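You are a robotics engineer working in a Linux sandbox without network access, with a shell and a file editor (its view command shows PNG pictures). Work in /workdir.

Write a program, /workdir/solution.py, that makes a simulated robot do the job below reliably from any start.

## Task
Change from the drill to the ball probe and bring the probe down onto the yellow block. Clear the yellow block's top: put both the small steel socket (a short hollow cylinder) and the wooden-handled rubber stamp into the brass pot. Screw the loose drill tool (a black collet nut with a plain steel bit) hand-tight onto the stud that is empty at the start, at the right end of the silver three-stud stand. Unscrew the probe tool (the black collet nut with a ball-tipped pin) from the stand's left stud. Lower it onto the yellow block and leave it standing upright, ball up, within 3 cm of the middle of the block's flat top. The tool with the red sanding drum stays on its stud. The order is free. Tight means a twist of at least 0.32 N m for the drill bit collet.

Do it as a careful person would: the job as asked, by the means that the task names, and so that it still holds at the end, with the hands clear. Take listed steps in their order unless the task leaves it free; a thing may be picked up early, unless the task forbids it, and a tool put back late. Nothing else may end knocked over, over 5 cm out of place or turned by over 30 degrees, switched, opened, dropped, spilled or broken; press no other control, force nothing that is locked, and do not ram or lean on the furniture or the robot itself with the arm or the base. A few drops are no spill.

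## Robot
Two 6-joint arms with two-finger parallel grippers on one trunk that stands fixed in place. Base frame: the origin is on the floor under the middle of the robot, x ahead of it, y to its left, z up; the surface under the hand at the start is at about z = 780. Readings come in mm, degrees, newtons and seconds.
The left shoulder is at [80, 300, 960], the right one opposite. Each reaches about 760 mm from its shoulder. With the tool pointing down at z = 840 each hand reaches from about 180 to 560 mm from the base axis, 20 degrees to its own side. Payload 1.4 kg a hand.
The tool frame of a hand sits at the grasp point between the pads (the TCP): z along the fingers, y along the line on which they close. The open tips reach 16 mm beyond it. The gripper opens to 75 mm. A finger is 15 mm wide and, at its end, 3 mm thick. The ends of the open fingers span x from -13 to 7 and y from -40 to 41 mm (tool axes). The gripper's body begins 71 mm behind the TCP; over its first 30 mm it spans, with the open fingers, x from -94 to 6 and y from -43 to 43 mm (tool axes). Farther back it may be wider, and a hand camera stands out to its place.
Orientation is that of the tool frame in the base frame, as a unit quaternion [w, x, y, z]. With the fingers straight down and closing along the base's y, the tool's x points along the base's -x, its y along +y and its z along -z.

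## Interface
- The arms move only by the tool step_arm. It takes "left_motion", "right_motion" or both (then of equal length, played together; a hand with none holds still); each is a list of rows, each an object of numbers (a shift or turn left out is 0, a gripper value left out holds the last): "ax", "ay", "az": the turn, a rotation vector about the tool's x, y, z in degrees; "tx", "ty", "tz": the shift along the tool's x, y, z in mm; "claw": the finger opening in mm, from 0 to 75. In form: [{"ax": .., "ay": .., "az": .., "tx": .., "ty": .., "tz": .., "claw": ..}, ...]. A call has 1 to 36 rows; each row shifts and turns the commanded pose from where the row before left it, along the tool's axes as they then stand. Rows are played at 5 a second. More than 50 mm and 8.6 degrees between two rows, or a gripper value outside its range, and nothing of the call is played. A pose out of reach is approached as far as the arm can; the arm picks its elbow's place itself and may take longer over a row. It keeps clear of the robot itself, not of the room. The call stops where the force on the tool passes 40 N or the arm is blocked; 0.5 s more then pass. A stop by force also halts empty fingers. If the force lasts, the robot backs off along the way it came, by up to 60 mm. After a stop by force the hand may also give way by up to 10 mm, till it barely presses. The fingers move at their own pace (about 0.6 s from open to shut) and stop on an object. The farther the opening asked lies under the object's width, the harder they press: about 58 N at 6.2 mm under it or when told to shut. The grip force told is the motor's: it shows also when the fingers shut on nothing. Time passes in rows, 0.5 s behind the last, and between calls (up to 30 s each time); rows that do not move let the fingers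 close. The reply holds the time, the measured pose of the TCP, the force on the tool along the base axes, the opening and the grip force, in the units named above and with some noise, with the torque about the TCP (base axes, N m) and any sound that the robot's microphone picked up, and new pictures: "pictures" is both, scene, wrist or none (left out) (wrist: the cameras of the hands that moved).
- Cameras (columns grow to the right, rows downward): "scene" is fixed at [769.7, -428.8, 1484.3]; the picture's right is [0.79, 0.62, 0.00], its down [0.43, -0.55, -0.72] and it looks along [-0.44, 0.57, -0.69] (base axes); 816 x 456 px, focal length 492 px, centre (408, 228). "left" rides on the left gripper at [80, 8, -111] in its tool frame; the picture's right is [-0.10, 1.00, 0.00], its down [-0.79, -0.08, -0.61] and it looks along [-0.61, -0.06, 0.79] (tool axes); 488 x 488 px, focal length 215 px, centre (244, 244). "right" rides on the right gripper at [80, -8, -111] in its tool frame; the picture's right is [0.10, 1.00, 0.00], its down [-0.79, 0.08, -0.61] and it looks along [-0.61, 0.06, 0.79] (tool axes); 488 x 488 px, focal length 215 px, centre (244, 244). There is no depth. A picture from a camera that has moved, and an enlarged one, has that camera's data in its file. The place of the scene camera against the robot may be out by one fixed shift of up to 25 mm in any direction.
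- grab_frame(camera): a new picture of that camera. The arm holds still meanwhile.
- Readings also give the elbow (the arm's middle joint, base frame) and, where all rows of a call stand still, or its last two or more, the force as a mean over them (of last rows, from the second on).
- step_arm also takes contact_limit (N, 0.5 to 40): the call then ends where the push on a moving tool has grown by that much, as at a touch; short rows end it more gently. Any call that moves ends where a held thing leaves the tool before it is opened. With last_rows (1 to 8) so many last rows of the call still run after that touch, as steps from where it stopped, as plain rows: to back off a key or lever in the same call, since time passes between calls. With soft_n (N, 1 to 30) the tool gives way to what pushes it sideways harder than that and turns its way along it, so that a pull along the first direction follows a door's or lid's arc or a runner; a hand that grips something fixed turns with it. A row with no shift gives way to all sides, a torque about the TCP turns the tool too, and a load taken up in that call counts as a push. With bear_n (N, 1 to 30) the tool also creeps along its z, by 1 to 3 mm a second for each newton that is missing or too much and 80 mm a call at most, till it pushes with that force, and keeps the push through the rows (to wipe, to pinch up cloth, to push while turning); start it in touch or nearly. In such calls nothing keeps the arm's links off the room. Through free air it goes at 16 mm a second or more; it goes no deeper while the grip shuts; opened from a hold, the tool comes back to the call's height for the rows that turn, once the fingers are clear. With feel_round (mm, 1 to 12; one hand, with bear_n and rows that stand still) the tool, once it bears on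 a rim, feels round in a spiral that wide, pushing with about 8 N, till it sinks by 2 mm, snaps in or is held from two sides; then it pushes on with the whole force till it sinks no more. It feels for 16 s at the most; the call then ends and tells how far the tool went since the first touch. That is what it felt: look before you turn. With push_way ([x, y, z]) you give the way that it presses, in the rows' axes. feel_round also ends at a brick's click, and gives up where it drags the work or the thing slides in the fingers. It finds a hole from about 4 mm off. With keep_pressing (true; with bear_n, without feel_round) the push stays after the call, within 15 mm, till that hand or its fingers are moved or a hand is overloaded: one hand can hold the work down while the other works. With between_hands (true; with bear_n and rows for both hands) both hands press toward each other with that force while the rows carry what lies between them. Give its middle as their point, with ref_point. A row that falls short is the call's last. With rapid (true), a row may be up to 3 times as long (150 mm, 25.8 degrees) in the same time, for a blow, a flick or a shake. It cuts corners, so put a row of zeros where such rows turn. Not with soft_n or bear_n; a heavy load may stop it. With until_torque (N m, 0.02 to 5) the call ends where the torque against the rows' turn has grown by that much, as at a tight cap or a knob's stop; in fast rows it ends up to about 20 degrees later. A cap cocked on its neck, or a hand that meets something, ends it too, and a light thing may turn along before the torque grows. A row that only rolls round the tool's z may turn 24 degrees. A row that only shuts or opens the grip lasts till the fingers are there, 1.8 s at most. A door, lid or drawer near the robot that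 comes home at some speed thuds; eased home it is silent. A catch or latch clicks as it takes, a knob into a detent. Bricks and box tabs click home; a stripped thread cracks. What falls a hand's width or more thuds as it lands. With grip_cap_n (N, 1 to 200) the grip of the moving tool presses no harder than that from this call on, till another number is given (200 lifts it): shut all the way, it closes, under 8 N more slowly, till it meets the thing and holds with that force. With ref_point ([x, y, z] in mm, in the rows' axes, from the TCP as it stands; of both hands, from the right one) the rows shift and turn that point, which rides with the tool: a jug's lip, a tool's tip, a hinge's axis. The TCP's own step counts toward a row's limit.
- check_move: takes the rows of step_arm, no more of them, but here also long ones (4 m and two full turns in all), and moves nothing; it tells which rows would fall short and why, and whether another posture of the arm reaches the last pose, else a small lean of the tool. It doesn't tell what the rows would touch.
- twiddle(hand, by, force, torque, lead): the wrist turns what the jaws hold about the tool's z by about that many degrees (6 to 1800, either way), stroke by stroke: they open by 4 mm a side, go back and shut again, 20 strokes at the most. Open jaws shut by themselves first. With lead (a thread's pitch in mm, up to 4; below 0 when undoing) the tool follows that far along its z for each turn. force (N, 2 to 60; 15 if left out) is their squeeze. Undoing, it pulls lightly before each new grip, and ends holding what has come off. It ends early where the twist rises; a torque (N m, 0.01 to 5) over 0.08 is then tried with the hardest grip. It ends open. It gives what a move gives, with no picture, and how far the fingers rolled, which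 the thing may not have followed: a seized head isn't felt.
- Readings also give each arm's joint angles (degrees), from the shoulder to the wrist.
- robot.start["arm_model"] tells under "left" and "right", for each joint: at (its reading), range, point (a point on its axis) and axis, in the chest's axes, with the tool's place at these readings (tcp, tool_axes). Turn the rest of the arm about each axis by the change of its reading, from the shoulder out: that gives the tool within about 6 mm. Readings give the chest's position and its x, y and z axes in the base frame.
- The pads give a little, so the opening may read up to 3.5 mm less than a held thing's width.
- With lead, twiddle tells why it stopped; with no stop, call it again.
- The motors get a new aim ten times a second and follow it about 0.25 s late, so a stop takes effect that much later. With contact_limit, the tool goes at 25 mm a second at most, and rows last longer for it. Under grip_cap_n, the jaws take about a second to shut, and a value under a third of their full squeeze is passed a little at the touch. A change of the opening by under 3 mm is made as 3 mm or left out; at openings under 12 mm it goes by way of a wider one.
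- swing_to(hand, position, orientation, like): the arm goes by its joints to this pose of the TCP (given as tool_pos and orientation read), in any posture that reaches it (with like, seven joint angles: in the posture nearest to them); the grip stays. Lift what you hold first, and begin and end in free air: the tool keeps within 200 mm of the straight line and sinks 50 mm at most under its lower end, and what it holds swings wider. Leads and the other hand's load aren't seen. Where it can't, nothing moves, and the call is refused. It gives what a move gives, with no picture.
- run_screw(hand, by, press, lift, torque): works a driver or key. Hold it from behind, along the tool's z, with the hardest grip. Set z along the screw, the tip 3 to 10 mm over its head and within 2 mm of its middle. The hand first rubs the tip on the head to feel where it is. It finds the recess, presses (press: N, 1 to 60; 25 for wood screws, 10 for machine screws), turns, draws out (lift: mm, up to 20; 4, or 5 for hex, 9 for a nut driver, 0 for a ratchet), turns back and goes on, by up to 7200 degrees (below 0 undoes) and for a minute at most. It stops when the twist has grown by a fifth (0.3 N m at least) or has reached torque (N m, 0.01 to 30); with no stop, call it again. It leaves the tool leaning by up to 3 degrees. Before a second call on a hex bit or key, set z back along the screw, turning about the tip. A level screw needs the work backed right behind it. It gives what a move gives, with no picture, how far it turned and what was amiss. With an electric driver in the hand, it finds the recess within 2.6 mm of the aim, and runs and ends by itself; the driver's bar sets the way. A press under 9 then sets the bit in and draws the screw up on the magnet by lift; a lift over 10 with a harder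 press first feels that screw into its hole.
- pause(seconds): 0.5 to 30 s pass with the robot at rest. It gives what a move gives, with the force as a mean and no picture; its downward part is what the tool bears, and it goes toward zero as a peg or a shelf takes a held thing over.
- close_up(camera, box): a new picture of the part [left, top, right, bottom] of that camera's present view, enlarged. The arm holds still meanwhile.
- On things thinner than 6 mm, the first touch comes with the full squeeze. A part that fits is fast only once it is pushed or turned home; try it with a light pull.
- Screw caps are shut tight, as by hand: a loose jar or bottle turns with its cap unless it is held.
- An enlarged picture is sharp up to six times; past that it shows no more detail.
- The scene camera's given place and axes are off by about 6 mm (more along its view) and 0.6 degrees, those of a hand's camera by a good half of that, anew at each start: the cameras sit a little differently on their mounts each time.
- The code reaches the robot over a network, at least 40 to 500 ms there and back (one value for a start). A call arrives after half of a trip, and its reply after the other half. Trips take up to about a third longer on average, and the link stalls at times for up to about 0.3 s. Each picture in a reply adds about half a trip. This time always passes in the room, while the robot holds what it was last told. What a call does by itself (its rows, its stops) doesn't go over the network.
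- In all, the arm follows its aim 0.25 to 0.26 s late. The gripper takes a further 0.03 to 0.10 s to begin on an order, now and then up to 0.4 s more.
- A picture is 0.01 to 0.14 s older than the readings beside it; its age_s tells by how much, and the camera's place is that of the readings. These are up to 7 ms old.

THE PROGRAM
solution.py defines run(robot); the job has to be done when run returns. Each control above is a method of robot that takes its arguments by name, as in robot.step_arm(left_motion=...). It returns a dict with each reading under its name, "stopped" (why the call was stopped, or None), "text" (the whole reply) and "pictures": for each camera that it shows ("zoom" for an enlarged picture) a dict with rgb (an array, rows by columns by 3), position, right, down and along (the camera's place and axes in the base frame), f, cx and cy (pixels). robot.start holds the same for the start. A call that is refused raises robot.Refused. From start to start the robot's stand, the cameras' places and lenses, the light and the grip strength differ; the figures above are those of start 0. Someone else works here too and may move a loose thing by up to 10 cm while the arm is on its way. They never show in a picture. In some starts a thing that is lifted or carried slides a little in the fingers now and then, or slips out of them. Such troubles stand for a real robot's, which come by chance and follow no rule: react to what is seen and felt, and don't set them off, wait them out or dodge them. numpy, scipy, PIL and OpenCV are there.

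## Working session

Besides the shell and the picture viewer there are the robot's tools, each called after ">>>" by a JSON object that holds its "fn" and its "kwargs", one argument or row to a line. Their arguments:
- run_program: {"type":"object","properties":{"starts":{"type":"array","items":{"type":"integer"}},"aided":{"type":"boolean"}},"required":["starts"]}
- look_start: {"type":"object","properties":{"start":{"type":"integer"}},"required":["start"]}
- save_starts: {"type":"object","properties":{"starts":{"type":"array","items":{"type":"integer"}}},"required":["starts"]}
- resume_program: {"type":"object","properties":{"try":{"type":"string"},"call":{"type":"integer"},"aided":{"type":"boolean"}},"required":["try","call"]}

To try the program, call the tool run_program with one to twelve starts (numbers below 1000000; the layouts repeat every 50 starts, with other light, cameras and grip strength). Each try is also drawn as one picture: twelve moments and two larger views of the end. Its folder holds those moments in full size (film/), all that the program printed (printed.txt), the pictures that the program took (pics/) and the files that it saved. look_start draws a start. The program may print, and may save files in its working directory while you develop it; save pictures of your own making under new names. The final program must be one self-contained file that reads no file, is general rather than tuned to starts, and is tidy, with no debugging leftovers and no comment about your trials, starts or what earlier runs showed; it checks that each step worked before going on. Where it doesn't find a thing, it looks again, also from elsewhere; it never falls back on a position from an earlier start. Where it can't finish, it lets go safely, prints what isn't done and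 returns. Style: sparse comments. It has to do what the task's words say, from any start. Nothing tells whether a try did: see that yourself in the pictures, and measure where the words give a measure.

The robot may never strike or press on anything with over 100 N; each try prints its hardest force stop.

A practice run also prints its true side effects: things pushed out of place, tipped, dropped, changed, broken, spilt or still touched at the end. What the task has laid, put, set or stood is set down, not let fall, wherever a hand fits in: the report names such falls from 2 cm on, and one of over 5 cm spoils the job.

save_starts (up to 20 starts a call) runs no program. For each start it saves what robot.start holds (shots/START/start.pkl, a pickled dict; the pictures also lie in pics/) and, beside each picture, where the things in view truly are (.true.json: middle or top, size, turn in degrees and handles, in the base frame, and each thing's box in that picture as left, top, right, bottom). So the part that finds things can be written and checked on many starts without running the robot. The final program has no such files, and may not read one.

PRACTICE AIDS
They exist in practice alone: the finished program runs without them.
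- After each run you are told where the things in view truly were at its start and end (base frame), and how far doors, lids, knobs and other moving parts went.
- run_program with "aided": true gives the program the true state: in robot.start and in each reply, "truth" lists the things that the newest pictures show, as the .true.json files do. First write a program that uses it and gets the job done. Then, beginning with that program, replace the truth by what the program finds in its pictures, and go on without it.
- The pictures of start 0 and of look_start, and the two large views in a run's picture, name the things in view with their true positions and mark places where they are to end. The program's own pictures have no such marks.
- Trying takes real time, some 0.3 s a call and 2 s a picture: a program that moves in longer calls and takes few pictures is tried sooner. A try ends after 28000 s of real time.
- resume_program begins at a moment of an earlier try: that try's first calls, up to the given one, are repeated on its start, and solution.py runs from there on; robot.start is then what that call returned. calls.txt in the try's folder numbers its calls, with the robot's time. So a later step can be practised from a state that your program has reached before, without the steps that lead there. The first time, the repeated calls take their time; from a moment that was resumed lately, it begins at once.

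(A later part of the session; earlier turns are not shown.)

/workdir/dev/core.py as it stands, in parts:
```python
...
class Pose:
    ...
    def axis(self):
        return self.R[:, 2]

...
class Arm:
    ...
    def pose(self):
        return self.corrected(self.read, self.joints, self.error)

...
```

```bash
cd /workdir; cat src/b_vision.py
```

```text
# ---------------------------------------------------------------- vision

# Ranges of brightness, hue and saturation.
ANY = (-999, 999)
BRICK, BRASS, WOOD = (ANY, (8, 38), (0.36, 9)), (ANY, (58, 100), (0.4, 9)), (ANY, (35, 66), (0.25, 9))
YELLOW, BLACK, STEEL = (ANY, (45, 110), (0.2, 9)), ((-9, 0.1), ANY, (-1, 0.15)), (ANY, ANY, (-1, 0.27))


class View:
    """A picture with its camera pose (x right, y down, z along) and what blocks its sight."""

    def __init__(self, picture, pose=None, grey=np.zeros(3), blockers=()):
        self.pose = pose or Pose(picture["position"], square([picture[k] for k in ("right", "down", "along")]))
        self.f, self.c = picture["f"], np.array([picture["cx"], picture["cy"]]) - 0.5
        self.log = cv2.GaussianBlur(np.log(picture["rgb"].astype(np.float32) + 20), (0, 0), 0.8)
        self.extent = np.array(self.log.shape[1::-1])
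        self.grey, self.blockers = grey, list(blockers)

    def project(self, P):
        local = self.pose.inv @ P
        return self.c + self.f * local[..., :2] / np.maximum(local[..., 2:], 1)

    def rays(self, uv):
        return np.concatenate([(uv - self.c) / self.f, np.ones_like(uv[..., :1])], -1) @ self.pose.R.T

    def cast(self, uv, plane):
        rays = self.rays(uv)
        return self.pose.p + rays * ((plane.p - self.pose.p) @ plane.axis / (rays @ plane.axis))[..., None]

    def scale(self, point):
        return self.f / max((point - self.pose.p) @ self.pose.axis, 40)

    def shows(self, P, others=()):
        uv = self.project(P)
        seen = ((uv > 2) & (uv < self.extent - 3)).all(-1)
        for thing in [*self.blockers, *others]:
            seen[seen] = ~thing.hides(P[seen], self.pose.p)
        return seen

    def sample(self, uv):
        uv = uv.astype(np.float32)
        return cv2.remap(self.log, uv[..., 0], uv[..., 1], cv2.INTER_LINEAR, borderMode=cv2.BORDER_REPLICATE)

    def normals(self, P, T):
        uv = self.project(P)
        t = unit(self.project(P + 0.1 * T) - uv)
        return uv, np.c_[-t[:, 1], t[:, 0]]

    def tones(self):
        """Brightness against the picture's median, hue (0 red, 90 yellow) and saturation."""
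        r, g, b = np.moveaxis(cv2.blur(self.log, (3, 3)) - self.grey, -1, 0)
        return g - np.median(g), np.degrees(np.arctan2(g - b, r - g)), np.hypot(r - g, g - b)

    def mask(self, colour):
        inside = [(tone > low) & (tone < high) for tone, (low, high) in zip(self.tones(), colour)]
        return np.all(inside, axis=0)

    def edge_maps(self, pixels):
        """Edge strength in eight directions, spread over that many pixels."""
        smooth = cv2.GaussianBlur(self.log, (0, 0), max(0.5, pixels / 5))
        gx, gy = (cv2.Sobel(smooth, -1, *d) * max(1, pixels / 5) / 8 for d in ((1, 0), (0, 1)))
        across = [np.minimum(norm(gx * np.cos(a) + gy * np.sin(a)) / 0.08, 1) for a in np.arange(8) * np.pi / 8]
        spread = np.ones((2 * int(pixels / 2) + 1,) * 2)
        return np.array([cv2.dilate((across[k] - 0.8 * across[k - 4]).astype(np.float32), spread) for k in range(8)])

    def nearest_edges(self, uv, normal, reach):
        """Offset and weight of the best edge along each normal."""
        steps = np.arange(-reach - 1, reach + 1.01, 0.5)
        line = uv[:, None] + normal[:, None] * steps[:, None]
        sideways = normal[:, None, ::-1] * (1.5, -1.5)
        profile = sum(self.sample(line + k * sideways) for k in (-1, 0, 1)) / 3
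        slope, steps = norm(profile[:, 2:] - profile[:, :-2]), steps[2:-2]
        before, here, after = slope[:, :-2], slope[:, 1:-1], slope[:, 2:]
        merit = np.minimum(here, 0.2) * ((here >= before) & (here > after)) * np.exp(-1.5 * (steps / reach) ** 2)
        best = np.arange(len(uv)), merit.argmax(1)
        a, b, c = before[best], here[best], after[best]
        offset = steps[best[1]] + 0.25 * (a - c) / np.minimum(a - 2 * b + c, -1e-6)
        found = merit[best] > 0.015
        return np.where(found, offset, 0), np.minimum(b / 0.1, 1) * found


def align(outline, pose, views, sd, reaches, prior=None):
    """Fits a pose so that outline(pose, view) lies on edges; gives it, the share that does and its information."""
    prior, stiffness = prior or pose, np.diag(1 / np.square(sd))
    for reach in reaches:
        matches = []
        for view in views:
            P, T = outline(pose, view)
            if len(P) > 5:
                scale = view.scale(P.mean(0))
                uv, normal = view.normals(P, T)
                pixels = np.clip(reach * scale, 2, 30)
                offset, weight = view.nearest_edges(uv, normal, pixels)
                matches.append((view, pose.inv @ P, uv + normal * offset[:, None], normal, weight, pixels, scale))
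        if not matches:
            return pose, 0.0, stiffness
        for _ in range(3):
            info, pull, hits = np.zeros((6, 6)), stiffness @ pose.twist_to(prior), []
            for view, local, target, normal, weight, pixels, scale in matches:
                P = pose @ local
                uv = view.project(P)
                miss = ((target - uv) * normal).sum(1)
                rate = np.stack([((view.project(P + 0.01 * e) - uv) * normal).sum(1) / 0.01 for e in np.eye(3)], 1)
                J = np.c_[rate, np.radians(np.cross(P - pose.p, rate))]
                w = weight / (1 + (miss / (0.4 * pixels)) ** 2) ** 2 / (0.6 * pixels) ** 2
                info, pull = info + J.T @ (J * w[:, None]), pull + J.T @ (w * miss)
                hits.append((abs(miss) < max(1.0, 0.35 * scale)) & (weight > 0.2))
            pose = pose.moved(np.linalg.solve(info + stiffness, pull))
    return pose, np.concatenate(hits).mean(), info


def fit(thing, pose, views, sd, others=(), reaches=(4, 3, 2, 1.2, 0.8), prior=None):
    def outline(pose, view):
        step = max(1.0, 2 / view.scale(pose @ thing.centre), thing.size / 60)
        P, T = thing.outline(pose, view.pose.p, step)
        seen = view.shows(P, others)
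        return P[seen], T[seen]

    return align(outline, pose, views, sd, reaches, prior)


def edge_scores(view, maps, P, T, shifts):
    """Mean edge strength under the outline for each shift of it."""
    normal = view.normals(P, T)[1]
    way = np.round(np.arctan2(normal[:, 1], normal[:, 0]) * 8 / np.pi).astype(int) % 8
    return lookup(maps, view.project(P + shifts[:, None]), way).mean(1)


def lookup(image, uv, *layer):
    u, v = np.moveaxis(uv.round().astype(int), -1, 0)
    h, w = image.shape[-2:]
    return image[(*layer, v.clip(0, h - 1), u.clip(0, w - 1))] * ((u >= 0) & (u < w) & (v >= 0) & (v < h))


def colour_scores(thing, view, mask, pose, shifts=np.zeros((1, 3))):
    return lookup(mask, view.project(pose @ thing.spots + shifts[:, None])).mean(1)


def scan(thing, view, places, attitudes, step, count):
    """The best few poses among all places and attitudes, by edges and colour."""
    places = places[view.shows(places + attitudes[0] @ thing.centre)]
    mask, maps, scored = view.mask(thing.colour), {}, []
    cells = np.unique((places // 50).astype(int), axis=0, return_inverse=True)[1].ravel()
    for cell, R in itertools.product(np.unique(cells), attitudes):
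        here = places[cells == cell]
        middle = Pose(here.mean(0), R)
        colour = colour_scores(thing, view, mask, middle, here - middle.p)
        here, colour = here[colour > 0.45], colour[colour > 0.45]
        if len(here):
            pixels = 2 * int(np.clip(step * view.scale(middle.p) / 2 + 0.5, 1, 8)) + 1
            if pixels not in maps:
                maps[pixels] = view.edge_maps(pixels)
            P, T = thing.outline(middle, view.pose.p, max(2.0, thing.size / 20))
            score = edge_scores(view, maps[pixels], P, T, here - middle.p) * (0.5 + colour / 2)
            scored += [(score[i], Pose(here[i], R)) for i in np.argsort(-score)[:3]]
    best = []
    for _, pose in sorted(scored, key=lambda item: -item[0]):
        gaps = [other.twist_to(pose) for other in best]
        if len(best) < count and all(norm(gap[:3]) > 2 * step or norm(gap[3:]) > 20 for gap in gaps):
            best.append(pose)
    return best


def detect(thing, view, places, attitudes, step, sd, others=(), count=4, reaches=(4, 3, 2, 1.2, 0.8)):
    """Pose, share of the outline found and information of the best match."""
    best, mask = (None, 0.0, None), view.mask(thing.colour)
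    for guess in scan(thing, view, places, attitudes, step, count):
        pose, share, info = fit(thing, guess, [view], sd, others, reaches)
        spots = view.shows(pose @ thing.spots, others)
        if spots.mean() > 0.4 and lookup(mask, view.project(pose @ thing.spots[spots])).mean() > 0.45 and share > best[1]:
            best = pose, share, info
    return best


def finger_outline(opening):
    lines = [(FINGER_EDGE + opening / 2 * Y) * (1, side, 1) for side in (1, -1)]
    return joined(along(a, b, 1.0) for line in lines for a, b in zip(line, line[1:]))


def find_fingers(view, opening):
    """Shift of the fingers from where a view in the tool frame should show them, and the share of their edges found."""
    P, T = finger_outline(opening)
    depths = np.arange(-16, 17, 2.0)[:, None] * view.pose.axis
    shifts = ((grid((0, 0), 12, 1.0) @ view.pose.R[:, :2].T)[:, None] + depths).reshape(-1, 3)
    scores = edge_scores(view, view.edge_maps(3), P[::3], T[::3], shifts)
    pose, share, _ = align(lambda pose, view: (pose @ P, T), Pose(shifts[scores.argmax()]), [view],
                           [5] * 3 + [0.01] * 3, (1.5, 1, 0.7, 0.7))
    return pose.p, share
```

```bash
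cd /workdir; cat src/c_arm.py src/d_cell.py
```

```text
# ---------------------------------------------------------------- arm

class Arm:
    """One arm. Poses are true poses: the readings with the calibrated joint and base errors taken out."""

    def __init__(self, cell, side):
        self.cell, self.side = cell, side
        self.sign = 1 if side == "left" else -1
        model, chest = cell.reading["arm_model"][side], cell.reading["chest position"]
        self.real = norm(np.array(model["axis"])) > 0.5
        self.zero, self.limits, self.axes, points = (np.array(model[k])[self.real] for k in ("at", "range", "axis", "point"))
        self.points, self.axes = points + chest, unit(self.axes)
        self.cross = [np.cross(np.eye(3), axis) for axis in self.axes]
        self.tool = Pose(np.add(model["tcp"], chest), square(model["tool_axes"]))
        self.error = np.zeros(9)
        self.wide = View(cell.reading["pictures"][side])
        self.mount = self.read.inv @ self.wide.pose
        palm = np.median(self.wide.log[-50:-10, 220:268], axis=(0, 1))
        self.grey = palm - palm[1] - (0.03, 0, -0.05)
        self.held, self.grip, self.fixes, self.bodies = None, None, [], {}

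    def reads(self, key):
        return np.array(self.cell.reading[f"{self.side}_{key}"], float)

    @property
    def joints(self):
        return self.reads("joint angles")[self.real]

    @property
    def opening(self):
        return float(self.reads("grip_width"))

    @property
    def read(self):
        return Pose(self.reads("tool_pos"), Rotation.from_quat(np.roll(self.reads("orientation"), -1)).as_matrix())

    @property
    def pose(self):
        return self.corrected(self.read, self.joints, self.error)

    def corrected(self, read, q, error):
        return self.forward(q, error)[0] @ self.forward(q, np.zeros(9))[0].inv @ read

    def forward(self, q, error=None):
        error = self.error if error is None else error
        link, axes, points = Pose(error[6:]), [], []
        for axis, K, point, a in zip(self.axes, self.cross, self.points, np.radians(q + error[:6] - self.zero)):
            axes.append(link.R @ axis)
            points.append(link @ point)
            R = np.eye(3) + np.sin(a) * K + (1 - np.cos(a)) * K @ K
            link = link @ Pose(point - R @ point, R)
        tool = link @ self.tool
        return tool, np.vstack([np.radians(np.cross(axes, tool.p - points)).T, np.transpose(axes)])

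    def solve(self, pose, spare=12.0):
        """Joint angles for a pose with the elbow bent that much beyond straight, or None."""
        low, high = self.limits[:, 0] + 2, self.limits[:, 1] - 2
        low[2] = STRAIGHT_ELBOW + spare
        q, weight = self.zero.copy(), np.array([1, 1, 1, 4, 4, 4])
        q[0] = -self.sign * self.heading_to(pose.p)
        for _ in range(16):
            tool, J = self.forward(q)
            miss, J = tool.twist_to(pose) * weight, J * weight[:, None]
            if norm(miss) < 0.03:
                return q
            step = np.linalg.solve(J.T @ J + 0.002 * np.eye(6), J.T @ miss)
            q = np.clip(q + step * min(1, 30 / abs(step).max()), low, high)
        return None

    def heading_to(self, point):
        return bearing(point - self.points[0])

    def body(self, opening):
        key = int(np.ceil(opening / 3))
        if key not in self.bodies:
            self.bodies[key] = Thing("hand", hand_parts(3 * key) + BOOM).skin
        return self.bodies[key]

    def clearance(self, pose, opening, ignore=(), load=True):
        P = self.body(opening)
        if self.held and load:
            P = np.vstack([P, self.grip @ self.held.skin])
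        P = pose @ P
        gaps = [thing.distance(P) for thing in self.cell.things() if thing not in ignore]
        return min(40, P[:, 2].min() - TABLE, *gaps)

    def play(self, rows, **options):
        reply = self.cell.call("step_arm", **{f"{self.side}_motion": rows}, **options)
        return reply["stopped"]

    def follow(self, poses, claw=None, **options):
        """One row to each pose; gives the reason if the move was stopped."""
        rows, last = [], self.pose
        for pose in poses:
            step = last.inv @ pose
            n = int(max(norm(step.p) / 48, norm(turn_of(step.R)) / 8.4)) + 1
            part = turn(turn_of(step.R) / n)
            for k in range(n):
                values = np.r_[step.p / n @ np.linalg.matrix_power(part, k), turn_of(part)]
                rows.append(dict(zip(("tx", "ty", "tz", "ax", "ay", "az"), values.tolist())))
            last = pose
        if claw is not None:
            rows[0]["claw"] = float(np.clip(claw, 0, 75))
        for first in range(0, len(rows), 36):
            if stopped := self.play(rows[first:first + 36], **options):
                return stopped
        return None

    def line(self, goal, step=15.0, **options):
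        start = self.pose
        twist = start.twist_to(goal)
        n = int(max(norm(twist[:3]) / step, norm(twist[3:]) / 6)) + 1
        return self.follow([start.moved(twist * (k + 1) / n) for k in range(n)], **options)

    def settle(self, goal, within=1.0, tries=5):
        for _ in range(tries):
            twist = self.pose.twist_to(goal)
            if norm(twist[:3]) < within and norm(twist[3:]) < within:
                return True
            if self.line(goal):
                break
        return False

    def claw(self, opening, **options):
        self.play([{"claw": float(np.clip(opening, 0, 75))}, {}], **options)

    def raised(self, pose, height):
        """Joint angles with the hand up at that height, drawn in as far as the reach asks."""
        inward = unit((self.points[0] - pose.p) * (1, 1, 0))
        for back in range(0, 200, 15):
            q = self.solve(pose + Z * max(0, height - pose.p[2]) + inward * back)
            if q is not None:
                return q
        return None

    def route(self, goal, opening):
        """The lowest path to the goal that keeps clear of everything, slower where things are near."""
        start, end = self.pose, self.solve(goal, 6)
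        if end is None:
            return None
        room = [self.clearance(pose, opening) for pose in (start, goal)]
        best = (-4.0, None)
        for height in [0, *np.arange(min(start.p[2], goal.p[2]) + 25, 1060, 25)]:
            stops = [self.joints, *([self.raised(start, height), self.raised(goal, height)] if height else []), end]
            if any(q is None for q in stops):
                continue
            path, worst = [], 0.0
            for a, b in zip(stops, stops[1:]):
                t, pose, gap = 0.0, self.forward(a)[0], 10.0
                while t < 1 and worst > best[0] and abs(b - a).max() > 0.3:
                    speed = self.forward(a + t * (b - a))[1] @ (b - a)
                    t = min(1, t + 1 / max(norm(speed[:3]) / np.clip(gap, 10, 32), norm(speed[3:]) / 6))
                    pose = self.forward(a + t * (b - a))[0]
                    gap = self.clearance(pose, opening)
                    need = min(22, *(r + 0.3 * norm(pose.p - at.p) for r, at in zip(room, (start, goal))))
                    worst = min(worst, gap - need)
                    path.append(pose)
                path += path[-1:] * (b is not end)
            if worst > best[0]:
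                best = worst, path or [goal]
            if worst > -1:
                break
        return best[1]

    def travel(self, goal, claw=None):
        for _ in range(3):
            path = self.route(goal, max(self.opening, claw or 0))
            if path is None:
                break
            stopped = self.follow(path, claw)
            self.check_load()
            if not stopped and norm(self.pose.p - goal.p) < 20:
                return
        raise Trouble(f"the {self.side} arm has no free way to {goal.p.round()}")

    def check_load(self):
        if self.held and self.opening < 10:
            lost, self.held = self.held, None
            lost.pose = self.pose @ self.grip
            raise Trouble(f"the {lost.name} slipped out of the fingers")

    def park(self):
        home = Pose((290, self.sign * 360, 980), aimed(self.sign * 15, 10))
        if norm(self.pose.p - home.p) > 40:
            self.travel(home)

    def look(self, point=None, reach=50.0):
        """A picture from the hand, enlarged to show that much around the point."""
        pose = self.pose
        self.wide.pose = pose @ self.mount
        picture = self.cell.picture(self.side, self.wide, point, reach)
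        pose = self.pose
        return View(picture, pose @ self.mount, self.grey, [Thing("hand", hand_parts(self.opening), pose=pose)])

    def look_in_hand(self, point, reach):
        view = self.look(self.pose @ point, reach)
        view.pose, view.blockers[0].pose = self.mount, Pose()
        return view

    def calibrate_mount(self):
        shift, share = find_fingers(self.look_in_hand(np.array([-5, 0, -8]), 85), self.opening)
        if share > 0.8:
            self.mount = self.mount + -shift
        return share > 0.8

    def viewpoint(self, point, distance, zenith, aside=0.0):
        """A free pose from which the point shows above the fingers."""
        for more, farther in itertools.product(range(0, 50, 8), (0, 40, 90)):
            R = aimed(self.heading_to(point) + aside, zenith + more - 12)
            pose = Pose(point - R @ (self.mount.p + (distance + farther) * (turn(-12 * Y) @ Z)), R)
            if self.solve(pose) is not None and self.clearance(pose, 75) > 25:
                return pose
        raise Trouble(f"the {self.side} hand has no view of {np.round(point)}")


# ---------------------------------------------------------------- the work place

def ring_spots(*circles):
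    return np.vstack([Lathe.circle(r, z, 99)[0] for r, z in circles])


class Cell:
    """The robot and what is known of the things in front of it."""

    def __init__(self, robot):
        self.robot, self.reading = robot, dict(robot.start)
        self.scene = View(self.reading["pictures"]["scene"])
        self.arms = self.left, self.right = Arm(self, "left"), Arm(self, "right")
        studs = [(STUD, k * STUD_PITCH * Y) for k in (-1, 0, 1)]
        self.stand = Thing("stand", [PLATE, *studs, (DRUM, NUT_SEAT * Z)], BRICK, ring_spots((4, NUT_SEAT + 60)))
        self.probe = Thing("probe tool", [PROBE], BLACK, ring_spots((17, 6)))
        self.drill = Thing("drill tool", [DRILL], BLACK, ring_spots((13, 10)))
        self.pot = Thing("brass pot", [POT], BRASS, ring_spots((25, 20), (25, 60)))
        self.socket = Thing("socket", [SOCKET], STEEL, ring_spots((4, 28)))
        self.stamp = Thing("stamp", [STAMP_BASE, HANDLE], WOOD, [*ring_spots((8, 62)), *((0, y, 10) for y in range(-24, 25, 6))])
        self.block, self.top, self.rim = None, None, None

    def call(self, control, **arguments):
        reply = getattr(self.robot, control)(**arguments)
        self.reading.update(reply)
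        return reply

    def things(self):
        known = self.stand, self.probe, self.drill, self.pot, self.socket, self.stamp, self.block
        return [t for t in known if t and t.pose and all(arm.held is not t for arm in self.arms)]

    def others(self, thing):
        return [other for other in self.things() if other not in (thing, self.block)]

    def picture(self, camera, wide, point, reach):
        if point is not None:
            half = wide.extent / 2 * np.clip(2 * reach * wide.scale(point) / wide.extent[1], 1 / 6, 1)
            middle = np.clip(wide.project(point), half, wide.extent - half)
            corners = np.r_[middle - half, middle + half].round().astype(int).tolist()
            if half[1] < 0.46 * wide.extent[1]:
                return self.call("close_up", camera=camera, box=corners)["pictures"]["zoom"]
        return self.call("grab_frame", camera=camera)["pictures"][camera]

    def seat(self, k):
        return self.stand.pose @ Pose((0, k * STUD_PITCH, NUT_SEAT))

    def find_stand(self, view, near, reach, yaws):
        parts = [*self.stand.parts, (PROBE, STUD_PITCH * Y + NUT_SEAT * Z)]
        full = Thing("stand", parts, self.stand.colour, self.stand.spots)
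        places = np.array([(*xy, TABLE + dz) for xy in grid(near, reach, 5) for dz in (-14, 0, 14)])
        attitudes = [turn(Z * yaw) for yaw in yaws]
        pose, share, info = detect(full, view, places, attitudes, 6, [30] * 3 + [6] * 3, count=3, reaches=(10, 8, 6, 4, 3, 2, 1.5, 1.2))
        return (pose, info) if share > 0.6 else None

    def sight_stand(self, arm, goal, point):
        """Takes a picture and, if it shows the stand, recalibrates on it."""
        arm.travel(goal)
        view = arm.look(point, 190)
        if self.stand.pose:
            found = self.find_stand(view, self.stand.pose.p, 60, bearing(self.stand.pose.R[:, 0]) + np.arange(-9, 10, 3))
        else:
            found = self.find_stand(view, view.cast(view.c - (0, 100), Pose(TABLE * Z)), 350, range(-32, 33, 4))
        if not found:
            return False
        pose, info = found
        spread = np.linalg.inv(info / 10 + 1e-6 * np.eye(6)) + np.diag([1.5] * 3 + [0.25] * 3) ** 2
        arm.fixes.append((arm.read, arm.joints, arm.pose.inv @ pose, np.linalg.cholesky(np.linalg.inv(spread)).T))
        self.calibrate(self.stand.pose or pose)
        return True

    def calibrate(self, guess):
        """Solves for the stand's place and both arms' errors so that all sightings agree."""
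        def stand(x):
            return Pose((*x[:2], TABLE), turn(Z * x[2]))

        def misses(x):
            rows = []
            for arm, error in zip(self.arms, x[3:].reshape(2, 9)):
                rows.append(error / (0.6, 0.8, 1, 2, 2, 3.5, 4, 4, 5))
                rows += [weight @ stand(x).twist_to(arm.corrected(read, q, error) @ seen) for read, q, seen, weight in arm.fixes]
            return np.concatenate(rows)

        x = least_squares(misses, np.r_[guess.p[:2], bearing(guess.R[:, 0]), self.left.error, self.right.error]).x
        self.left.error, self.right.error = x[3:].reshape(2, 9)
        self.stand.pose = stand(x)
        self.probe.pose = self.seat(1)

    def survey(self):
        """Calibrates each arm on the stand and gives views of the bench behind it."""
        views = []
        for arm in self.arms:
            mounted = arm.calibrate_mount()
            arm.line(arm.pose + 60 * Z + -40 * X, 30)
            for x, y in (500, 0), (450, 150), (450, -150), (620, 0):
                mounted = mounted or arm.calibrate_mount()
                point = self.stand.pose.p + 30 * Z if self.stand.pose and not y else np.array([x, y, TABLE])
                if mounted and self.sight_stand(arm, arm.viewpoint(point, 360, 32), None):
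                    break
            else:
                raise Trouble("the stand was not found")
            self.sight_stand(arm, arm.viewpoint(self.stand.pose.p + 30 * Z, 270, 42, -10 * arm.sign), self.stand.pose.p + 30 * Z)
            point = self.stand.pose @ (130, 0, 20)
            self.sight_stand(arm, arm.viewpoint(point, 350, 48), None)
            views.append((arm, arm.read, arm.joints, arm.look(point + 40 * X, 230)))
            arm.park()
        for arm, read, q, view in views:
            view.blockers[0].pose = arm.corrected(read, q, arm.error)
            view.pose = view.blockers[0].pose @ arm.mount
        return [view for *_, view in views]
```

```bash
cd /workdir; cat dev/dbg.py; cat solution.py; cat dev/build.sh; cat dev/mont.py
```

```text
"Development wrapper: logs calls, keeps pictures and fits."
import sys, pickle, time, traceback, numpy as np, cv2
import core
from core import *
np.set_printoptions(precision=1,suppress=True,linewidth=220)
LOG=open('log.txt','w',buffering=1)
def log(*a): print(*a,file=LOG)
class Spy:
    def __init__(s,robot):
        s.r=robot; s.start=robot.start; s.Refused=robot.Refused; s.n=0; s.truth={t['name']:t for t in robot.start.get('truth',[])}; s.calls=[]
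    def __getattr__(s,name):
        def f(**k):
            r=getattr(s.r,name)(**k); s.n+=1
            for t in r.get('truth',[]): s.truth[t['name']]=t
            h='left' if 'left_motion' in k or k.get('hand')=='left' or k.get('camera')=='left' else 'right'
            rows=k.get(h+'_motion',[]); o={a:b for a,b in k.items() if not a.endswith('motion')}
            ex=[l for l in r['text'].split('\n') if not l.startswith(('left_','right_','time_s','chest','left joints','right joints','(truth','truth'))]
            if name in('close_up','grab_frame'): log(f'#{s.n} {name} {o}')
            else: log(f"#{s.n} t={r.get('time_s')} {name} {h[0]} n={len(rows)} {[round(x['claw'],1) for x in rows if 'claw' in x] or ''} {o or ''} p={r.get(h+'_tool_pos')} F={r.get(h+'_contact_force')} M={r.get(h+'_moment')} w={r.get(h+'_grip_width')} g={r.get(h+'_grasp_force')}",*([f"STOP {r['stopped']}"] if r['stopped'] else []),*[e[:400] for e in ex])
            s.calls.append((name,k,r))
            return r
        return f
N=[0]
def overlay(view,P,tag):
    im=np.clip(np.exp(view.log)-20,0,255); im=(255*(im/255)**.75).astype(np.uint8)
    for u,v in view.project(P).round().astype(int):
        if 0<=v<im.shape[0] and 0<=u<im.shape[1]: im[v,u]=(0,255,0)
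    N[0]+=1; cv2.imwrite(f'fit{N[0]:03d}_{tag}.jpg',im[...,::-1],[1,93])
def show(thing,pose,view,tag=''):
    overlay(view,thing.outline(pose,view.pose.p,.8)[0] if pose else np.zeros((0,3)),thing.name.split()[0]+tag)
_detect=core.detect
def detect(thing,view,*a,**k):
    t=time.process_time(); r=_detect(thing,view,*a,**k); show(thing,r[0],view)
    log(f'   detect[{N[0]}] {thing.name}',*( [r[0].p,turn_of(r[0].R)] if r[0] else []),'share %.2f'%r[1],'%.1fs'%(time.process_time()-t)); return r
core.detect=detect
_ff=core.find_fingers
def find_fingers(view,w):
    r=_ff(view,w); log('   fingers',r[0],'%.2f'%r[1]); return r
core.find_fingers=find_fingers
def wrap_run(body):
    def run(robot):
        s=Spy(robot)
        try: body(s)
        except BaseException: log(traceback.format_exc()); print(traceback.format_exc()[-400:])
        finally:
            for n,k,r in s.calls: r.pop('text',None)
            pickle.dump((dict(robot.start),s.calls),open('calls.pkl','wb'))
    return run
import sys; sys.path.insert(0,'/workdir/dev')
from dbg import *
@wrap_run
def run(robot):
    c=Cell(robot); a=c.right; D=[]
    cmd=[a.pose]
    def go(q):
        g=a.forward(q)[0]; s=cmd[0].inv@g; n=int(max(norm(s.p)/30,norm(turn_of(s.R))/6))+1; part=turn(turn_of(s.R)/n)
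        a.play([dict(zip(("tx","ty","tz","ax","ay","az"),np.r_[s.p/n@np.linalg.matrix_power(part,k),turn_of(part)].tolist())) for k in range(n)]); cmd[0]=g
        J=a.forward(a.joints)[1]; tau=J.T@np.r_[a.reads('contact_force')*57.3/1000,a.reads('moment')]
        qq=a.joints+np.linalg.lstsq(J*np.c_[[1,1,1,2,2,2]],a.forward(a.joints)[0].twist_to(a.read)*[1,1,1,2,2,2],rcond=None)[0]*0
        D.append((q.copy(),qq,tau,a.read.p,g.p))
    S=np.array(robot.truth['right collet stud']['centre'])
    go(a.solve(Pose((380,-250,980),aimed(10,20))))
    q=a.solve(Pose(S+[0,0,130],aimed(20,35))); go(q)
    for sg,n in ((1,12),(-1,20),(1,20)):
        for i in range(n): q=q+sg*np.array([.06,-.15,.15,.2,.2,.2]); go(q)
    rng=np.random.default_rng(0)
    for i in range(24): q=q+(-1)**i*rng.uniform(1.5,3,6)*[.5,-1,1,1,1,1]*.8; go(q)
    pickle.dump(D,open('D.pkl','wb'))
#!/bin/bash
cat /workdir/src/[a-z]_*.py > /workdir/dev/core.py
import sys
from PIL import Image, ImageDraw
def mont(files,out,cols=4,w=None):
    ims=[Image.open(f).convert('RGB') for f in files]
    if w: ims=[i.resize((w,int(i.height*w/i.width)),Image.LANCZOS) for i in ims]
    W=max(i.width for i in ims);H=max(i.height for i in ims)
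    cols=min(cols,len(ims))
    M=Image.new('RGB',(W*cols,H*((len(ims)+cols-1)//cols)))
    for k,(i,f) in enumerate(zip(ims,files)):
        ImageDraw.Draw(i).text((3,3),f.split('/')[-1][:-4],fill=(0,255,255))
        M.paste(i,((k%cols)*W,(k//cols)*H))
    M.save(out,quality=90)
if __name__=='__main__':
    mont(sys.argv[3:],'/workdir/pics/v.jpg',int(sys.argv[1]),int(sys.argv[2]) or None)
```

View /workdir/start0/pics/000_scene.png

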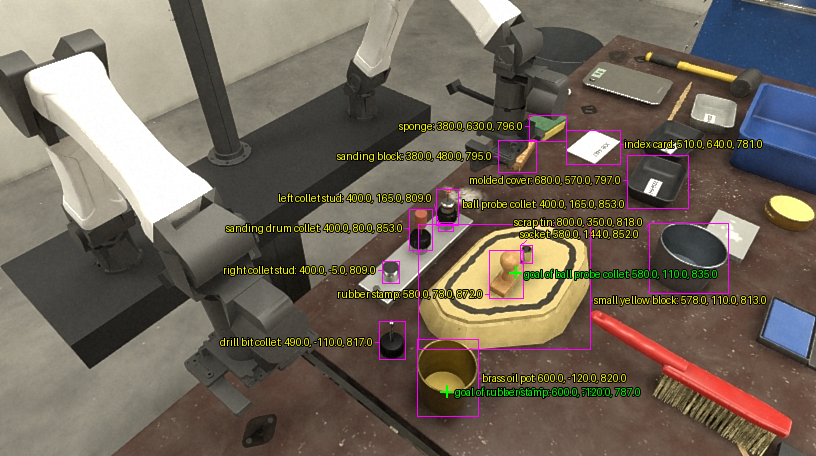

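```bash
cd /workdir; cat > dev/fr.py <<'E'
import pickle,numpy as np
import matplotlib; matplotlib.use('Agg')
E
python3 -c "import matplotlib; print(matplotlib.__version__)"; python3 - <<'E'
import pickle,numpy as np
np.set_printoptions(precision=2,suppress=True,linewidth=200)
D=pickle.load(open('/workdir/runs/008_start1/D.pkl','rb'))
for i,(qc,q,tau,p,pc) in enumerate(D):
    print(i,qc-q,tau,p-pc)
E
ls runs/007_start0 runs/007_start1; cat shots/0/pics/*scene*.true.json | head -c 5000
```

```text
0 [ 0.24 -0.75  0.33 -0.39 -0.01 -0.4 ] [ 0.   -0.39 -2.13 -1.62 -0.03  0.1 ] [ 0.5 -0.7 -2.1]
1 [ 0.17  0.61 -0.45  0.33  0.25  0.45] [-0.75  1.62  3.68  2.85  0.21 -0.26] [ 0.2 -1.2  3.4]
2 [ 0.23  0.46 -0.1   0.23  0.35  0.45] [-0.06  0.36  0.92  0.72 -0.03 -0.04] [ 1.13 -0.64  4.08]
3 [0.29 0.31 0.05 0.43 0.45 0.45] [ 0.36 -0.34 -0.38 -0.22 -0.15 -0.01] [ 2.46 -0.18  4.16]
4 [0.25 0.16 0.1  0.63 0.55 0.55] [-0.18 -1.37 -2.08 -1.41  0.03 -0.01] [2.99 0.29 3.34]
5 [0.31 0.01 0.15 0.73 0.55 0.55] [ 0.05 -1.02 -2.36 -1.85 -0.04  0.01] [3.52 0.56 2.31]
6 [ 0.27 -0.14  0.2   0.73  0.45  0.45] [ 0.45 -1.11 -2.1  -1.54 -0.14  0.1 ] [3.96 1.03 1.78]
7 [ 0.33 -0.29  0.25  0.63  0.55  0.45] [ 0.03 -1.09 -1.68 -1.17 -0.02  0.02] [3.49 0.6  0.05]
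8 [ 0.39 -0.44  0.4   0.33  0.65  0.55] [ 0.41 -0.09 -0.77 -0.74 -0.19  0.02] [ 3.12  0.28 -1.08]
9 [ 0.25 -0.59  0.35  0.53  0.35  0.65] [-0.38 -0.2  -0.88 -0.8   0.06 -0.02] [ 3.45  0.56 -1.92]
10 [ 0.21 -0.74 -0.2   0.23  0.35  0.45] [-0.93  1.73  2.49  1.59  0.23 -0.24] [ 0.67 -0.65 -7.16]
11 [ 0.17 -0.79 -0.05  0.43  0.45  0.65] [-0.07  0.04 -0.95 -0.97 -0.06  0.04] [ 1.7  -0.26 -6.8 ]
12 [ 0.13 -0.94  0.1   0.43  0.35  0.55] [ 0.46 -0.35 -1.26 -1.1  -0.19 -0.  ] [ 2.13  0.13 -7.14]
13 [ 0.09 -1.09  0.25  0.53  0.25  0.65] [-0.47 -0.94 -1.89 -1.42  0.13 -0.03] [ 2.26  0.92 -6.98]
14 [ 0.13 -0.84  0.    0.13  0.05  0.45] [ 0.01  0.92  1.02  0.54 -0.06 -0.08] [ 0.93 -0.57 -7.04]
15 [ 0.07 -0.69 -0.05  0.03 -0.05  0.25] [ 0.08  1.17  1.26  0.65 -0.02 -0.06] [ 0.   -1.06 -6.6 ]
16 [ 0.01 -0.54  0.1   0.23 -0.25  0.05] [ 0.1  -0.8  -2.47 -2.04 -0.02  0.07] [ 1.17  0.05 -3.66]
17 [-0.05 -0.39 -0.15 -0.07 -0.45 -0.15] [-0.19  0.85  1.4   0.95  0.07 -0.08] [-0.25 -0.84 -4.02]
18 [-0.11 -0.24 -0.3   0.03 -0.45 -0.15] [-0.04  0.15  0.61  0.53 -0.02  0.03] [-0.48 -0.72 -3.48]
19 [ 0.03 -0.09 -0.15  0.23 -0.55 -0.35] [ 0.18  0.59  0.85  0.55 -0.04  0.08] [ 1.09 -0.9  -1.25]
20 [-0.13  0.06 -0.3   0.03 -0.75 -0.55] [ 0.3   0.56  0.85  0.58 -0.07 -0.01] [-0.24 -1.37 -1.32]
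21 [ 0.01  0.21 -0.55 -0.07 -0.25 -0.25] [ 0.33  0.45  0.99  0.78 -0.09  0.04] [-1.58 -1.64 -1.09]
22 [-0.05  0.36 -0.2  -0.27 -0.45 -0.45] [ 0.24  1.22  2.66  2.07 -0.04 -0.07] [-1.31 -1.21  1.14]
23 [-0.11  0.51 -0.25 -0.27 -0.25 -0.55] [ 0.21  0.2   0.83  0.76 -0.01  0.01] [-2.04 -0.28  2.46]
24 [-0.17  0.56 -0.4  -0.47 -0.35 -0.55] [ 0.37  0.45  1.69  1.49 -0.09  0.03] [-2.87 -1.04  2.28]
25 [-0.23  0.41  0.05 -0.17 -0.45 -0.35] [0.03 0.76 1.88 1.51 0.03 0.01] [-1.   0.5  4. ]
26 [-0.29  0.56 -0.2  -0.07 -0.55 -0.35] [ 0.66 -0.36 -0.86 -0.64 -0.23  0.19] [-1.13  0.84  4.42]
27 [-0.25  0.71 -0.35 -0.27 -0.75 -0.55] [ 0.19  0.24  1.03  0.93 -0.04  0.05] [-2.16  0.09  3.83]
28 [-0.31  0.76 -0.5  -0.27 -0.85 -0.55] [-0.26  1.28  3.02  2.41  0.14 -0.12] [-2.9  -0.16  3.44]
29 [-0.17  0.81 -0.65  0.03 -0.45 -0.55] [ 0.18 -0.07  1.    1.04 -0.01  0.04] [-1.93 -0.4   3.35]
30 [-0.23  0.76 -0.6   0.03 -0.65 -0.55] [-0.02  0.39  1.03  0.88  0.03  0.03] [-2.36 -0.54  3.26]
31 [-0.29  0.61 -0.65 -0.07 -0.75 -0.55] [ 0.04  0.69  1.85  1.54  0.01 -0.04] [-2.59 -1.08  1.87]
32 [-0.25  0.56 -0.5  -0.17 -0.15 -0.25] [-0.05  1.59  3.64  2.88 -0.02 -0.11] [-2.93  0.08  1.77]
33 [-0.21  0.41 -0.05 -0.37 -0.35 -0.45] [ 0.04  0.76  1.87  1.5  -0.02 -0.05] [-1.86  0.25  2.87]
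34 [-0.15  0.26  0.1  -0.17 -0.15 -0.25] [ 0.    0.13  0.19  0.13 -0.    0.03] [-0.63  0.98  3.07]
35 [-0.09  0.11  0.25  0.03  0.05 -0.05] [ 0.24 -1.09 -1.44 -0.91 -0.05  0.06] [0.41 1.12 2.47]
36 [-0.03 -0.04  0.3  -0.17  0.05 -0.05] [ 0.14  0.49  0.86  0.61 -0.08 -0.  ] [0.24 1.16 1.36]
37 [ 0.03 -0.19  0.45  0.03  0.25  0.15] [ 0.07 -1.17 -1.59 -1.03 -0.06  0.04] [0.87 1.8  0.75]
38 [-0.01 -0.34  0.4   0.13  0.15  0.35] [ 0.12 -0.88 -1.39 -0.98 -0.06  0.01] [ 1.5   1.24 -0.66]
39 [ 0.15 -0.49 -0.25  0.13  0.35  0.45] [-0.13  1.62  2.66  1.84  0.07 -0.16] [-0.26 -0.81 -5.77]
40 [ 0.01 -0.74  0.    0.03  0.05  0.25] [-0.18  1.61  2.65  1.81 -0.01 -0.13] [-0.43  0.44 -6.08]
41 [ 0.07 -0.79  0.15  0.23  0.25  0.45] [-0.15  0.13 -0.06 -0.13 -0.04 -0.05] [ 1.   0.6 -5.8]
42 [ 0.13 -0.94  0.3   0.33  0.45  0.65] [ 0.09 -0.8  -1.74 -1.35 -0.06 -0.  ] [ 2.13  0.96 -5.82]
43 [ 0.09 -0.89  0.15  0.53  0.05  0.25] [-0.15  0.   -0.8  -0.8   0.01 -0.04] [ 2.16  0.52 -5.94]
44 [ 0.15 -0.94  0.2  -0.07  0.25  0.35] [ 0.07  1.27  1.38  0.75 -0.06 -0.06] [ 0.79 -0.71 -7.26]
45 [ 0.21 -1.09  0.35  0.13  0.45  0.55] [ 0.25 -1.52 -3.56 -2.79 -0.1   0.09] [ 1.72  0.06 -6.89]
46 [ 0.27 -1.24  0.5  -0.07  0.45  0.75] [-0.59  0.51 -0.21 -0.51  0.09 -0.06] [ 1.86 -0.67 -7.82]
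47 [ 0.33 -0.99  0.15  0.13  0.65  0.95] [ 0.06  0.49  0.12 -0.12 -0.07  0.  ] [ 1.59 -0.7  -7.15]
48 [ 0.19 -1.04  0.3   0.23  0.15  0.35] [ 0.08 -0.72 -1.82 -1.47 -0.06  0.04] [ 2.32 -0.12 -6.98]
49 [ 0.25 -0.99  0.25  0.43  0.35  0.55] [ 0.39 -0.47 -1.78 -1.55 -0.17  0.05] [ 2.45 -0.24 -6.12]
50 [ 0.21 -0.84  0.    0.53  0.25  0.55] [-0.18 -0.4  -1.62 -1.44  0.    0.03] [ 2.27 -0.55 -6.36]
51 [ 0.27 -0.89  0.05 -0.07  0.45  0.55] [-0.12  1.26  1.6   0.96  0.01 -0.13] [ 0.6  -1.66 -7.3 ]
52 [ 0.33 -0.94  0.2   0.03  0.65  0.75] [-0.35  0.13 -0.85 -0.93  0.05 -0.03] [ 1.73 -0.87 -6.94]
53 [ 0.29 -1.09  0.35 -0.17  0.25  0.25] [-0.34 -0.17 -0.59 -0.52  0.05 -0.  ] [ 1.66 -1.28 -7.48]
54 [ 0.17 -0.81 -0.    0.55  0.22  0.34] [-0.59  0.49 -0.37 -0.66  0.12 -0.03] [ 2.17  0.18 -5.63]
55 [-0.19  0.87 -0.75 -0.17 -0.46 -0.26] [-0.24  1.18  3.42  2.85  0.11 -0.1 ] [-3.13 -1.14  3.53]
56 [ 0.32 -0.37  0.12  0.54  0.28  0.39] [ 0.05 -0.01 -1.22 -1.23 -0.1   0.11] [ 3.34 -0.72 -1.8 ]
57 [-0.06  0.63 -0.31 -0.51 -0.32 -0.29] [ 0.26  1.04  2.53  2.02 -0.09 -0.07] [-2.47 -1.56  2.86]
58 [ 0.21 -1.13  0.39  0.26  0.1   0.39] [ 0.22 -0.76 -3.11 -2.67 -0.11  0.13] [ 2.95 -0.53 -6.71]
59 [-0.2   0.54 -0.18 -0.4  -0.13 -0.38] [-0.22  1.05  2.58  2.06  0.1  -0.1 ] [-2.57 -0.    2.93]
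60 [ 0.29 -1.13 -0.16  0.43  0.35  0.41] [ 0.34 -0.25 -1.94 -1.75 -0.14  0.09] [  0.92  -1.26 -10.03]
61 [-0.27  0.68 -0.13 -0.54 -0.42 -0.44] [-0.3   1.1   2.65  2.06  0.12 -0.07] [-2.72  0.18  4.49]
62 [ 0.09 -1.02  0.02  0.45  0.23  0.23] [ 0.23 -0.67 -3.08 -2.66 -0.15  0.08] [ 0.89  0.29 -7.84]
63 [-0.22  0.56 -0.62 -0.11 -0.34 -0.13] [-0.77  1.37  3.37  2.58  0.28 -0.19] [-2.93 -0.09  0.96]
64 [ 0.23 -0.78  0.39  0.19  0.21  0.38] [ 0.45 -0.4  -2.15 -1.93 -0.25  0.13] [ 2.49  0.39 -3.61]
65 [-0.19  0.65 -0.05 -0.44 -0.24 -0.24] [-0.12 -0.23 -0.15  0.    0.04  0.03] [-1.83 -0.28  4.67]
66 [ 0.17 -1.3   0.65 -0.13  0.1   0.26] [-0.07 -0.5  -3.02 -2.69 -0.07  0.08] [ 2.48 -0.   -7.04]
67 [-0.1   0.46 -0.36  0.17 -0.23 -0.19] [-0.2   0.33  1.39  1.24  0.11 -0.03] [-1.33  0.21  1.78]
68 [ 0.35 -1.12 -0.11  0.69  0.31  0.29] [-0.14 -0.87 -2.78 -2.28 -0.01  0.09] [ 2.84 -1.13 -9.16]
69 [-0.31  0.74 -0.32 -0.34 -0.37 -0.36] [ 0.24  0.47  2.03  1.79 -0.05  0.01] [-2.95  0.03  4.29]
70 [ 0.08 -1.03 -0.16  0.24  0.2   0.32] [-0.25  0.77  0.74  0.29  0.04 -0.1 ] [ 0.03 -0.5  -8.72]
71 [-0.2   0.98 -0.78 -0.   -0.33 -0.2 ] [ 0.02  0.38  1.94  1.73  0.04 -0.07] [-2.97 -1.07  3.91]
72 [ 0.13 -0.8   0.36  0.13  0.24  0.32] [-0.04 -0.94 -2.97 -2.42 -0.04  0.08] [ 1.24  0.71 -4.64]
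73 [-0.23  0.91 -0.85  0.15 -0.37 -0.26] [-0.02  1.34  2.55  1.8  -0.01 -0.01] [-2.75 -0.44  3.47]
74 [ 0.18 -0.7   0.21  0.23  0.24  0.23] [-0.14  0.29  0.91  0.71  0.03 -0.12] [ 1.43  0.18 -4.61]
75 [-0.45  0.47 -0.24 -0.12 -0.77 -0.43] [ 0.09  0.7   2.43  2.03  0.01 -0.09] [-2.59  1.49  2.63]
76 [ 0.03 -1.2   0.5   0.28  0.12  0.02] [-0.11  0.64  0.18 -0.17 -0.03 -0.1 ] [ 2.52  1.47 -6.39]
77 [-0.34  0.54 -0.16 -0.54 -0.3  -0.36] [ 0.02  1.18  2.64  2.01 -0.02 -0.06] [-3.31  0.26  2.59]
runs/007_start0:
calls.pkl
calls.txt
film
film.png
fit001_stand.jpg
fit002_stand.jpg
fit003_stand.jpg
fit004_stand.jpg
fit005_stand.jpg
fit006_stand.jpg
log.txt
pics
printed.txt
solution.py
views.pkl

runs/007_start1:
calls.pkl
calls.txt
film
film.png
fit001_stand.jpg
fit002_stand.jpg
fit003_stand.jpg
fit004_stand.jpg
fit005_stand.jpg
fit006_stand.jpg
log.txt
pics
printed.txt
solution.py
views.pkl
{"time_s": 0.0, "things": [{"name": "socket", "centre": [580.0, 144.0, 852.0], "size": [19.0, 18.0, 28.0], "yaw": -90.0, "tilt": 4, "foot_top_z": [838.0, 867.0], "box": [520, 245, 532, 263]}, {"name": "brass oil pot", "centre": [600.0, -120.0, 820.0], "size": [84.0, 82.0, 80.0], "yaw": -90.0, "tilt": 0, "foot_top_z": [780.0, 860.0], "box": [417, 339, 478, 416]}, {"name": "rubber stamp", "centre": [580.0, 78.0, 872.0], "size": [62.0, 32.0, 78.0], "yaw": -90.0, "tilt": 4, "foot_top_z": [831.0, 914.0], "handles": [[580.0, 76.0, 894.0]], "box": [489, 250, 523, 298]}, {"name": "right collet stud", "centre": [400.0, -5.0, 809.0], "size": [30.0, 30.0, 26.0], "yaw": -90.0, "tilt": 0, "foot_top_z": [796.0, 822.0], "box": [382, 261, 399, 283]}, {"name": "left collet stud", "centre": [400.0, 165.0, 809.0], "size": [30.0, 30.0, 26.0], "yaw": -90.0, "tilt": 0, "foot_top_z": [796.0, 822.0], "box": [438, 222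, 453, 231]}, {"name": "ball probe collet", "centre": [400.0, 165.0, 853.0], "size": [42.0, 42.0, 74.0], "yaw": -90.0, "tilt": 0, "foot_top_z": [816.0, 890.0], "box": [436, 189, 458, 225]}, {"name": "yellow block top", "top": [580.0, 110.0, 835.0], "size": [80.0, 100.0], "yaw": 0.0}, {"name": "sanding block", "centre": [380.0, 480.0, 795.0], "size": [110.0, 62.0, 30.0], "yaw": -80.0, "tilt": 0, "foot_top_z": [780.0, 810.0], "box": [498, 140, 536, 172]}, {"name": "sanding drum collet", "centre": [400.0, 80.0, 853.0], "size": [42.0, 42.0, 74.0], "yaw": -90.0, "tilt": 0, "foot_top_z": [816.0, 890.0], "box": [409, 209, 432, 250]}, {"name": "drill bit collet", "centre": [490.0, -110.0, 817.0], "size": [42.0, 42.0, 74.0], "yaw": -90.0, "tilt": 0, "foot_top_z": [780.0, 854.0], "box": [379, 321, 405, 359]}, {"name": "small yellow block", "centre": [578.0, 110.0, 813.0], "size": [228.0, 317.0, 66.0], "yaw": 0.0, "tilt": 0, "foot_top_z": [780.0, 846.0], "box": [418, 224, 590, 349]}, {"name": "sponge", "centre": [380.0, 630.0, 796.0], "corners": [[416.0, 670.0, 783.0], [357.0, 679.0, 783.0], [344.0, 590.0, 797.0], [403.0, 581.0, 783.0]], "top_z": 812.0, "box": [529, 115, 566, 141]}, {"name": "index card", "centre": [510.0, 640.0, 781.0], "size": [127.0, 76.0, 2.0], "yaw": -95.0, "tilt": 0, "foot_top_z": [780.0, 782.0], "box": [566, 130, 620, 164]}, {"name": "molded cover", "centre": [680.0, 570.0, 797.0], "size": [150.0, 100.0, 34.0], "yaw": -86.0, "tilt": 0, "foot_top_z": [780.0, 814.0], "box": [627, 155, 688, 208]}, {"name": "scrap tin", "centre": [800.0, 350.0, 818.0], "size": [110.0, 107.0, 75.0], "yaw": -90.0, "tilt": 0, "foot_top_z": [780.0, 855.0], "box": [649, 223, 728, 293]}]}Traceback (most recent call last):
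  File "<string>", line 1, in <module>
    import matplotlib; print(matplotlib.__version__)
    ^^^^^^^^^^^^^^^^^
ModuleNotFoundError: No module named 'matplotlib'
```

```bash
cd /workdir; cat > /tmp/v.py <<'E'
import sys; sys.path.insert(0,'/workdir/dev')
import pickle,numpy as np,cv2
from core import *
ims=[]
for s in (0,1):
    views,st,truth=pickle.load(open(f'/workdir/runs/007_start{s}/views.pkl','rb'))
    print(st.p,[ (v.pose.p.round(),v.pose.axis.round(2),v.f) for v in views])
    ims.append(np.hstack([np.clip(np.exp(v.log)-20,0,255).astype(np.uint8) for v in views]))
cv2.imwrite('/workdir/pics/v.jpg',np.vstack(ims)[...,::-1])
E
python3 /tmp/v.py; cat runs/007_start1/log.txt | cut -c1-220 | head -40
```

```text
[414.57119796  84.10636894 780.        ] [(array([ 302.,  195., 1030.]), array([ 0.85, -0.44, -0.28]), 375.8), (array([ 342.,  -79., 1032.]), array([ 0.7 ,  0.65, -0.3 ]), 367.9)]
[499.01572146  73.79837629 780.        ] [(array([ 386.,  162., 1037.]), array([ 0.87, -0.42, -0.26]), 369.2), (array([ 410.,  -71., 1027.]), array([ 0.76,  0.57, -0.31]), 370.5)]
#1 close_up {'camera': 'left', 'box': [106, 115, 383, 391]}
   fingers [-0.4 -0.5 -0.8] 0.93
#2 t=1.9 step_arm l n=3   p=[355.8, 300.3, 945.2] F=[6.7, -0.4, 2.3] M=[-0.01, 0.04, 0.01] w=75.1 g=0.0
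#3 t=4.8 step_arm l n=10   p=[429.0, 37.2, 1017.1] F=[-8.5, 6.8, -5.3] M=[-0.06, -0.02, 0.07] w=75.1 g=0.1
#4 grab_frame {'camera': 'left'}
   detect[1] stand [501.7  91.7 775.1] [ 2.5  0.8 -2.5] share 0.63 1.6s
#5 t=8.4 step_arm l n=4   p=[452.3, 111.1, 949.1] F=[7.4, -4.5, 2.5] M=[0.1, 0.1, 0.05] w=75.1 g=0.1
#6 close_up {'camera': 'left', 'box': [79, 0, 413, 334]}
   detect[2] stand [508.2  75.5 780.3] [-0.3  0.2 -1.7] share 0.79 0.6s
#7 t=11.1 step_arm l n=4   p=[506.1, 114.6, 991.2] F=[-8.3, 4.9, -3.8] M=[-0.06, -0.05, -0.06] w=75.1 g=0.1
#8 grab_frame {'camera': 'left'}
   detect[3] stand [507.2  80.6 779. ] [ 0.6  0.2 -2.1] share 0.79 0.5s
#9 close_up {'camera': 'left', 'box': [118, 8, 401, 292]}
#10 t=15.5 step_arm l n=12   p=[296.3, 371.9, 988.7] F=[4.7, -1.4, 0.4] M=[0.03, 0.0, 0.05] w=75.1 g=0.0
#11 t=16.6 step_arm l n=2   p=[279.7, 362.6, 978.2] F=[3.3, 0.9, 2.6] M=[0.04, 0.05, 0.05] w=75.1 g=0.0
#12 close_up {'camera': 'right', 'box': [107, 115, 380, 389]}
   fingers [ 3.7  0.4 -6.3] 0.91
#13 t=18.5 step_arm r n=3   p=[362.2, -300.3, 943.6] F=[4.4, 0.7, 0.9] M=[-0.02, -0.04, 0.02] w=75.1 g=0.1
#14 t=21.8 step_arm r n=12   p=[413.1, 11.3, 1032.2] F=[-6.9, -5.5, -5.3] M=[0.05, -0.01, 0.05] w=75.1 g=0.0
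#15 grab_frame {'camera': 'right'}
   detect[4] stand [506.7 111.2 795.4] [ 4.6 -2.6  0.1] share 0.82 0.4s
#16 t=24.3 step_arm r n=4   p=[455.6, 56.2, 973.5] F=[-9.5, -6.8, -4.0] M=[0.03, -0.07, -0.06] w=75.1 g=0.1
#17 close_up {'camera': 'right', 'box': [67, 0, 406, 339]}
   detect[5] stand [503.   77.1 781.7] [ 0.7 -1.4 -1.2] share 0.91 0.5s
#18 t=26.9 step_arm r n=4   p=[508.1, 19.7, 995.9] F=[-7.6, -5.2, -4.1] M=[0.0, 0.0, 0.04] w=75.1 g=0.0
#19 grab_frame {'camera': 'right'}
   detect[6] stand [499.7  73.2 778.6] [ 0.1 -0.1 -1.5] share 0.91 0.5s
#20 close_up {'camera': 'right', 'box': [79, 23, 362, 306]}
#21 t=32.3 step_arm r n=16   p=[306.5, -346.5, 954.5] F=[3.5, -0.1, 0.5] M=[-0.04, -0.07, 0.06] w=75.1 g=0.1
#22 t=33.4 step_arm r n=2   p=[296.8, -355.1, 977.8] F=[-2.1, 0.7, -2.9] M=[0.05, -0.08, 0.0] w=75.1 g=0.1
stand [499.   73.8 780. ] [ 0.   0.  -1.6] true [500.0, 80.0, 853.0]
[ 0.6 -0.8  0.  -1.2 -0.8  1.8 -4.4 -0.2 -0.4] [-0.4  0.6  0.4  3.4  2.1 -0.   4.4  0.2  3. ]
  resid [-0.5 -0.2  0.6  0.2 -0.  -0. ]
  resid [ 0.8 -1.   0.2 -0.2  0.2 -0.1]
  resid [-0.3  1.4 -0.3  0.2  0.4  0.3]
  resid [ 1.1  1.  -1.6  0.4 -0.6  0.4]
  resid [-0.5  0.2  1.1  0.3 -0.4  0. ]
  resid [-0.1 -0.5 -0.8  0.1 -0.  -0.1]
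#23 t=37.2 step_arm r n=15   p=[510.5, -10.0, 938.0] F=[-10.3, -7.7, -2.9] M=[0.03, 0.01, 0.09] w=75.1 g=0.0
#24 t=38.3 step_arm r n=2   p=[503.1, 8.0, 919.3] F=[-4.6, -3.9, 0.2] M=[-0.07, -0.03, 0.01] w=75.1 g=0.0
```

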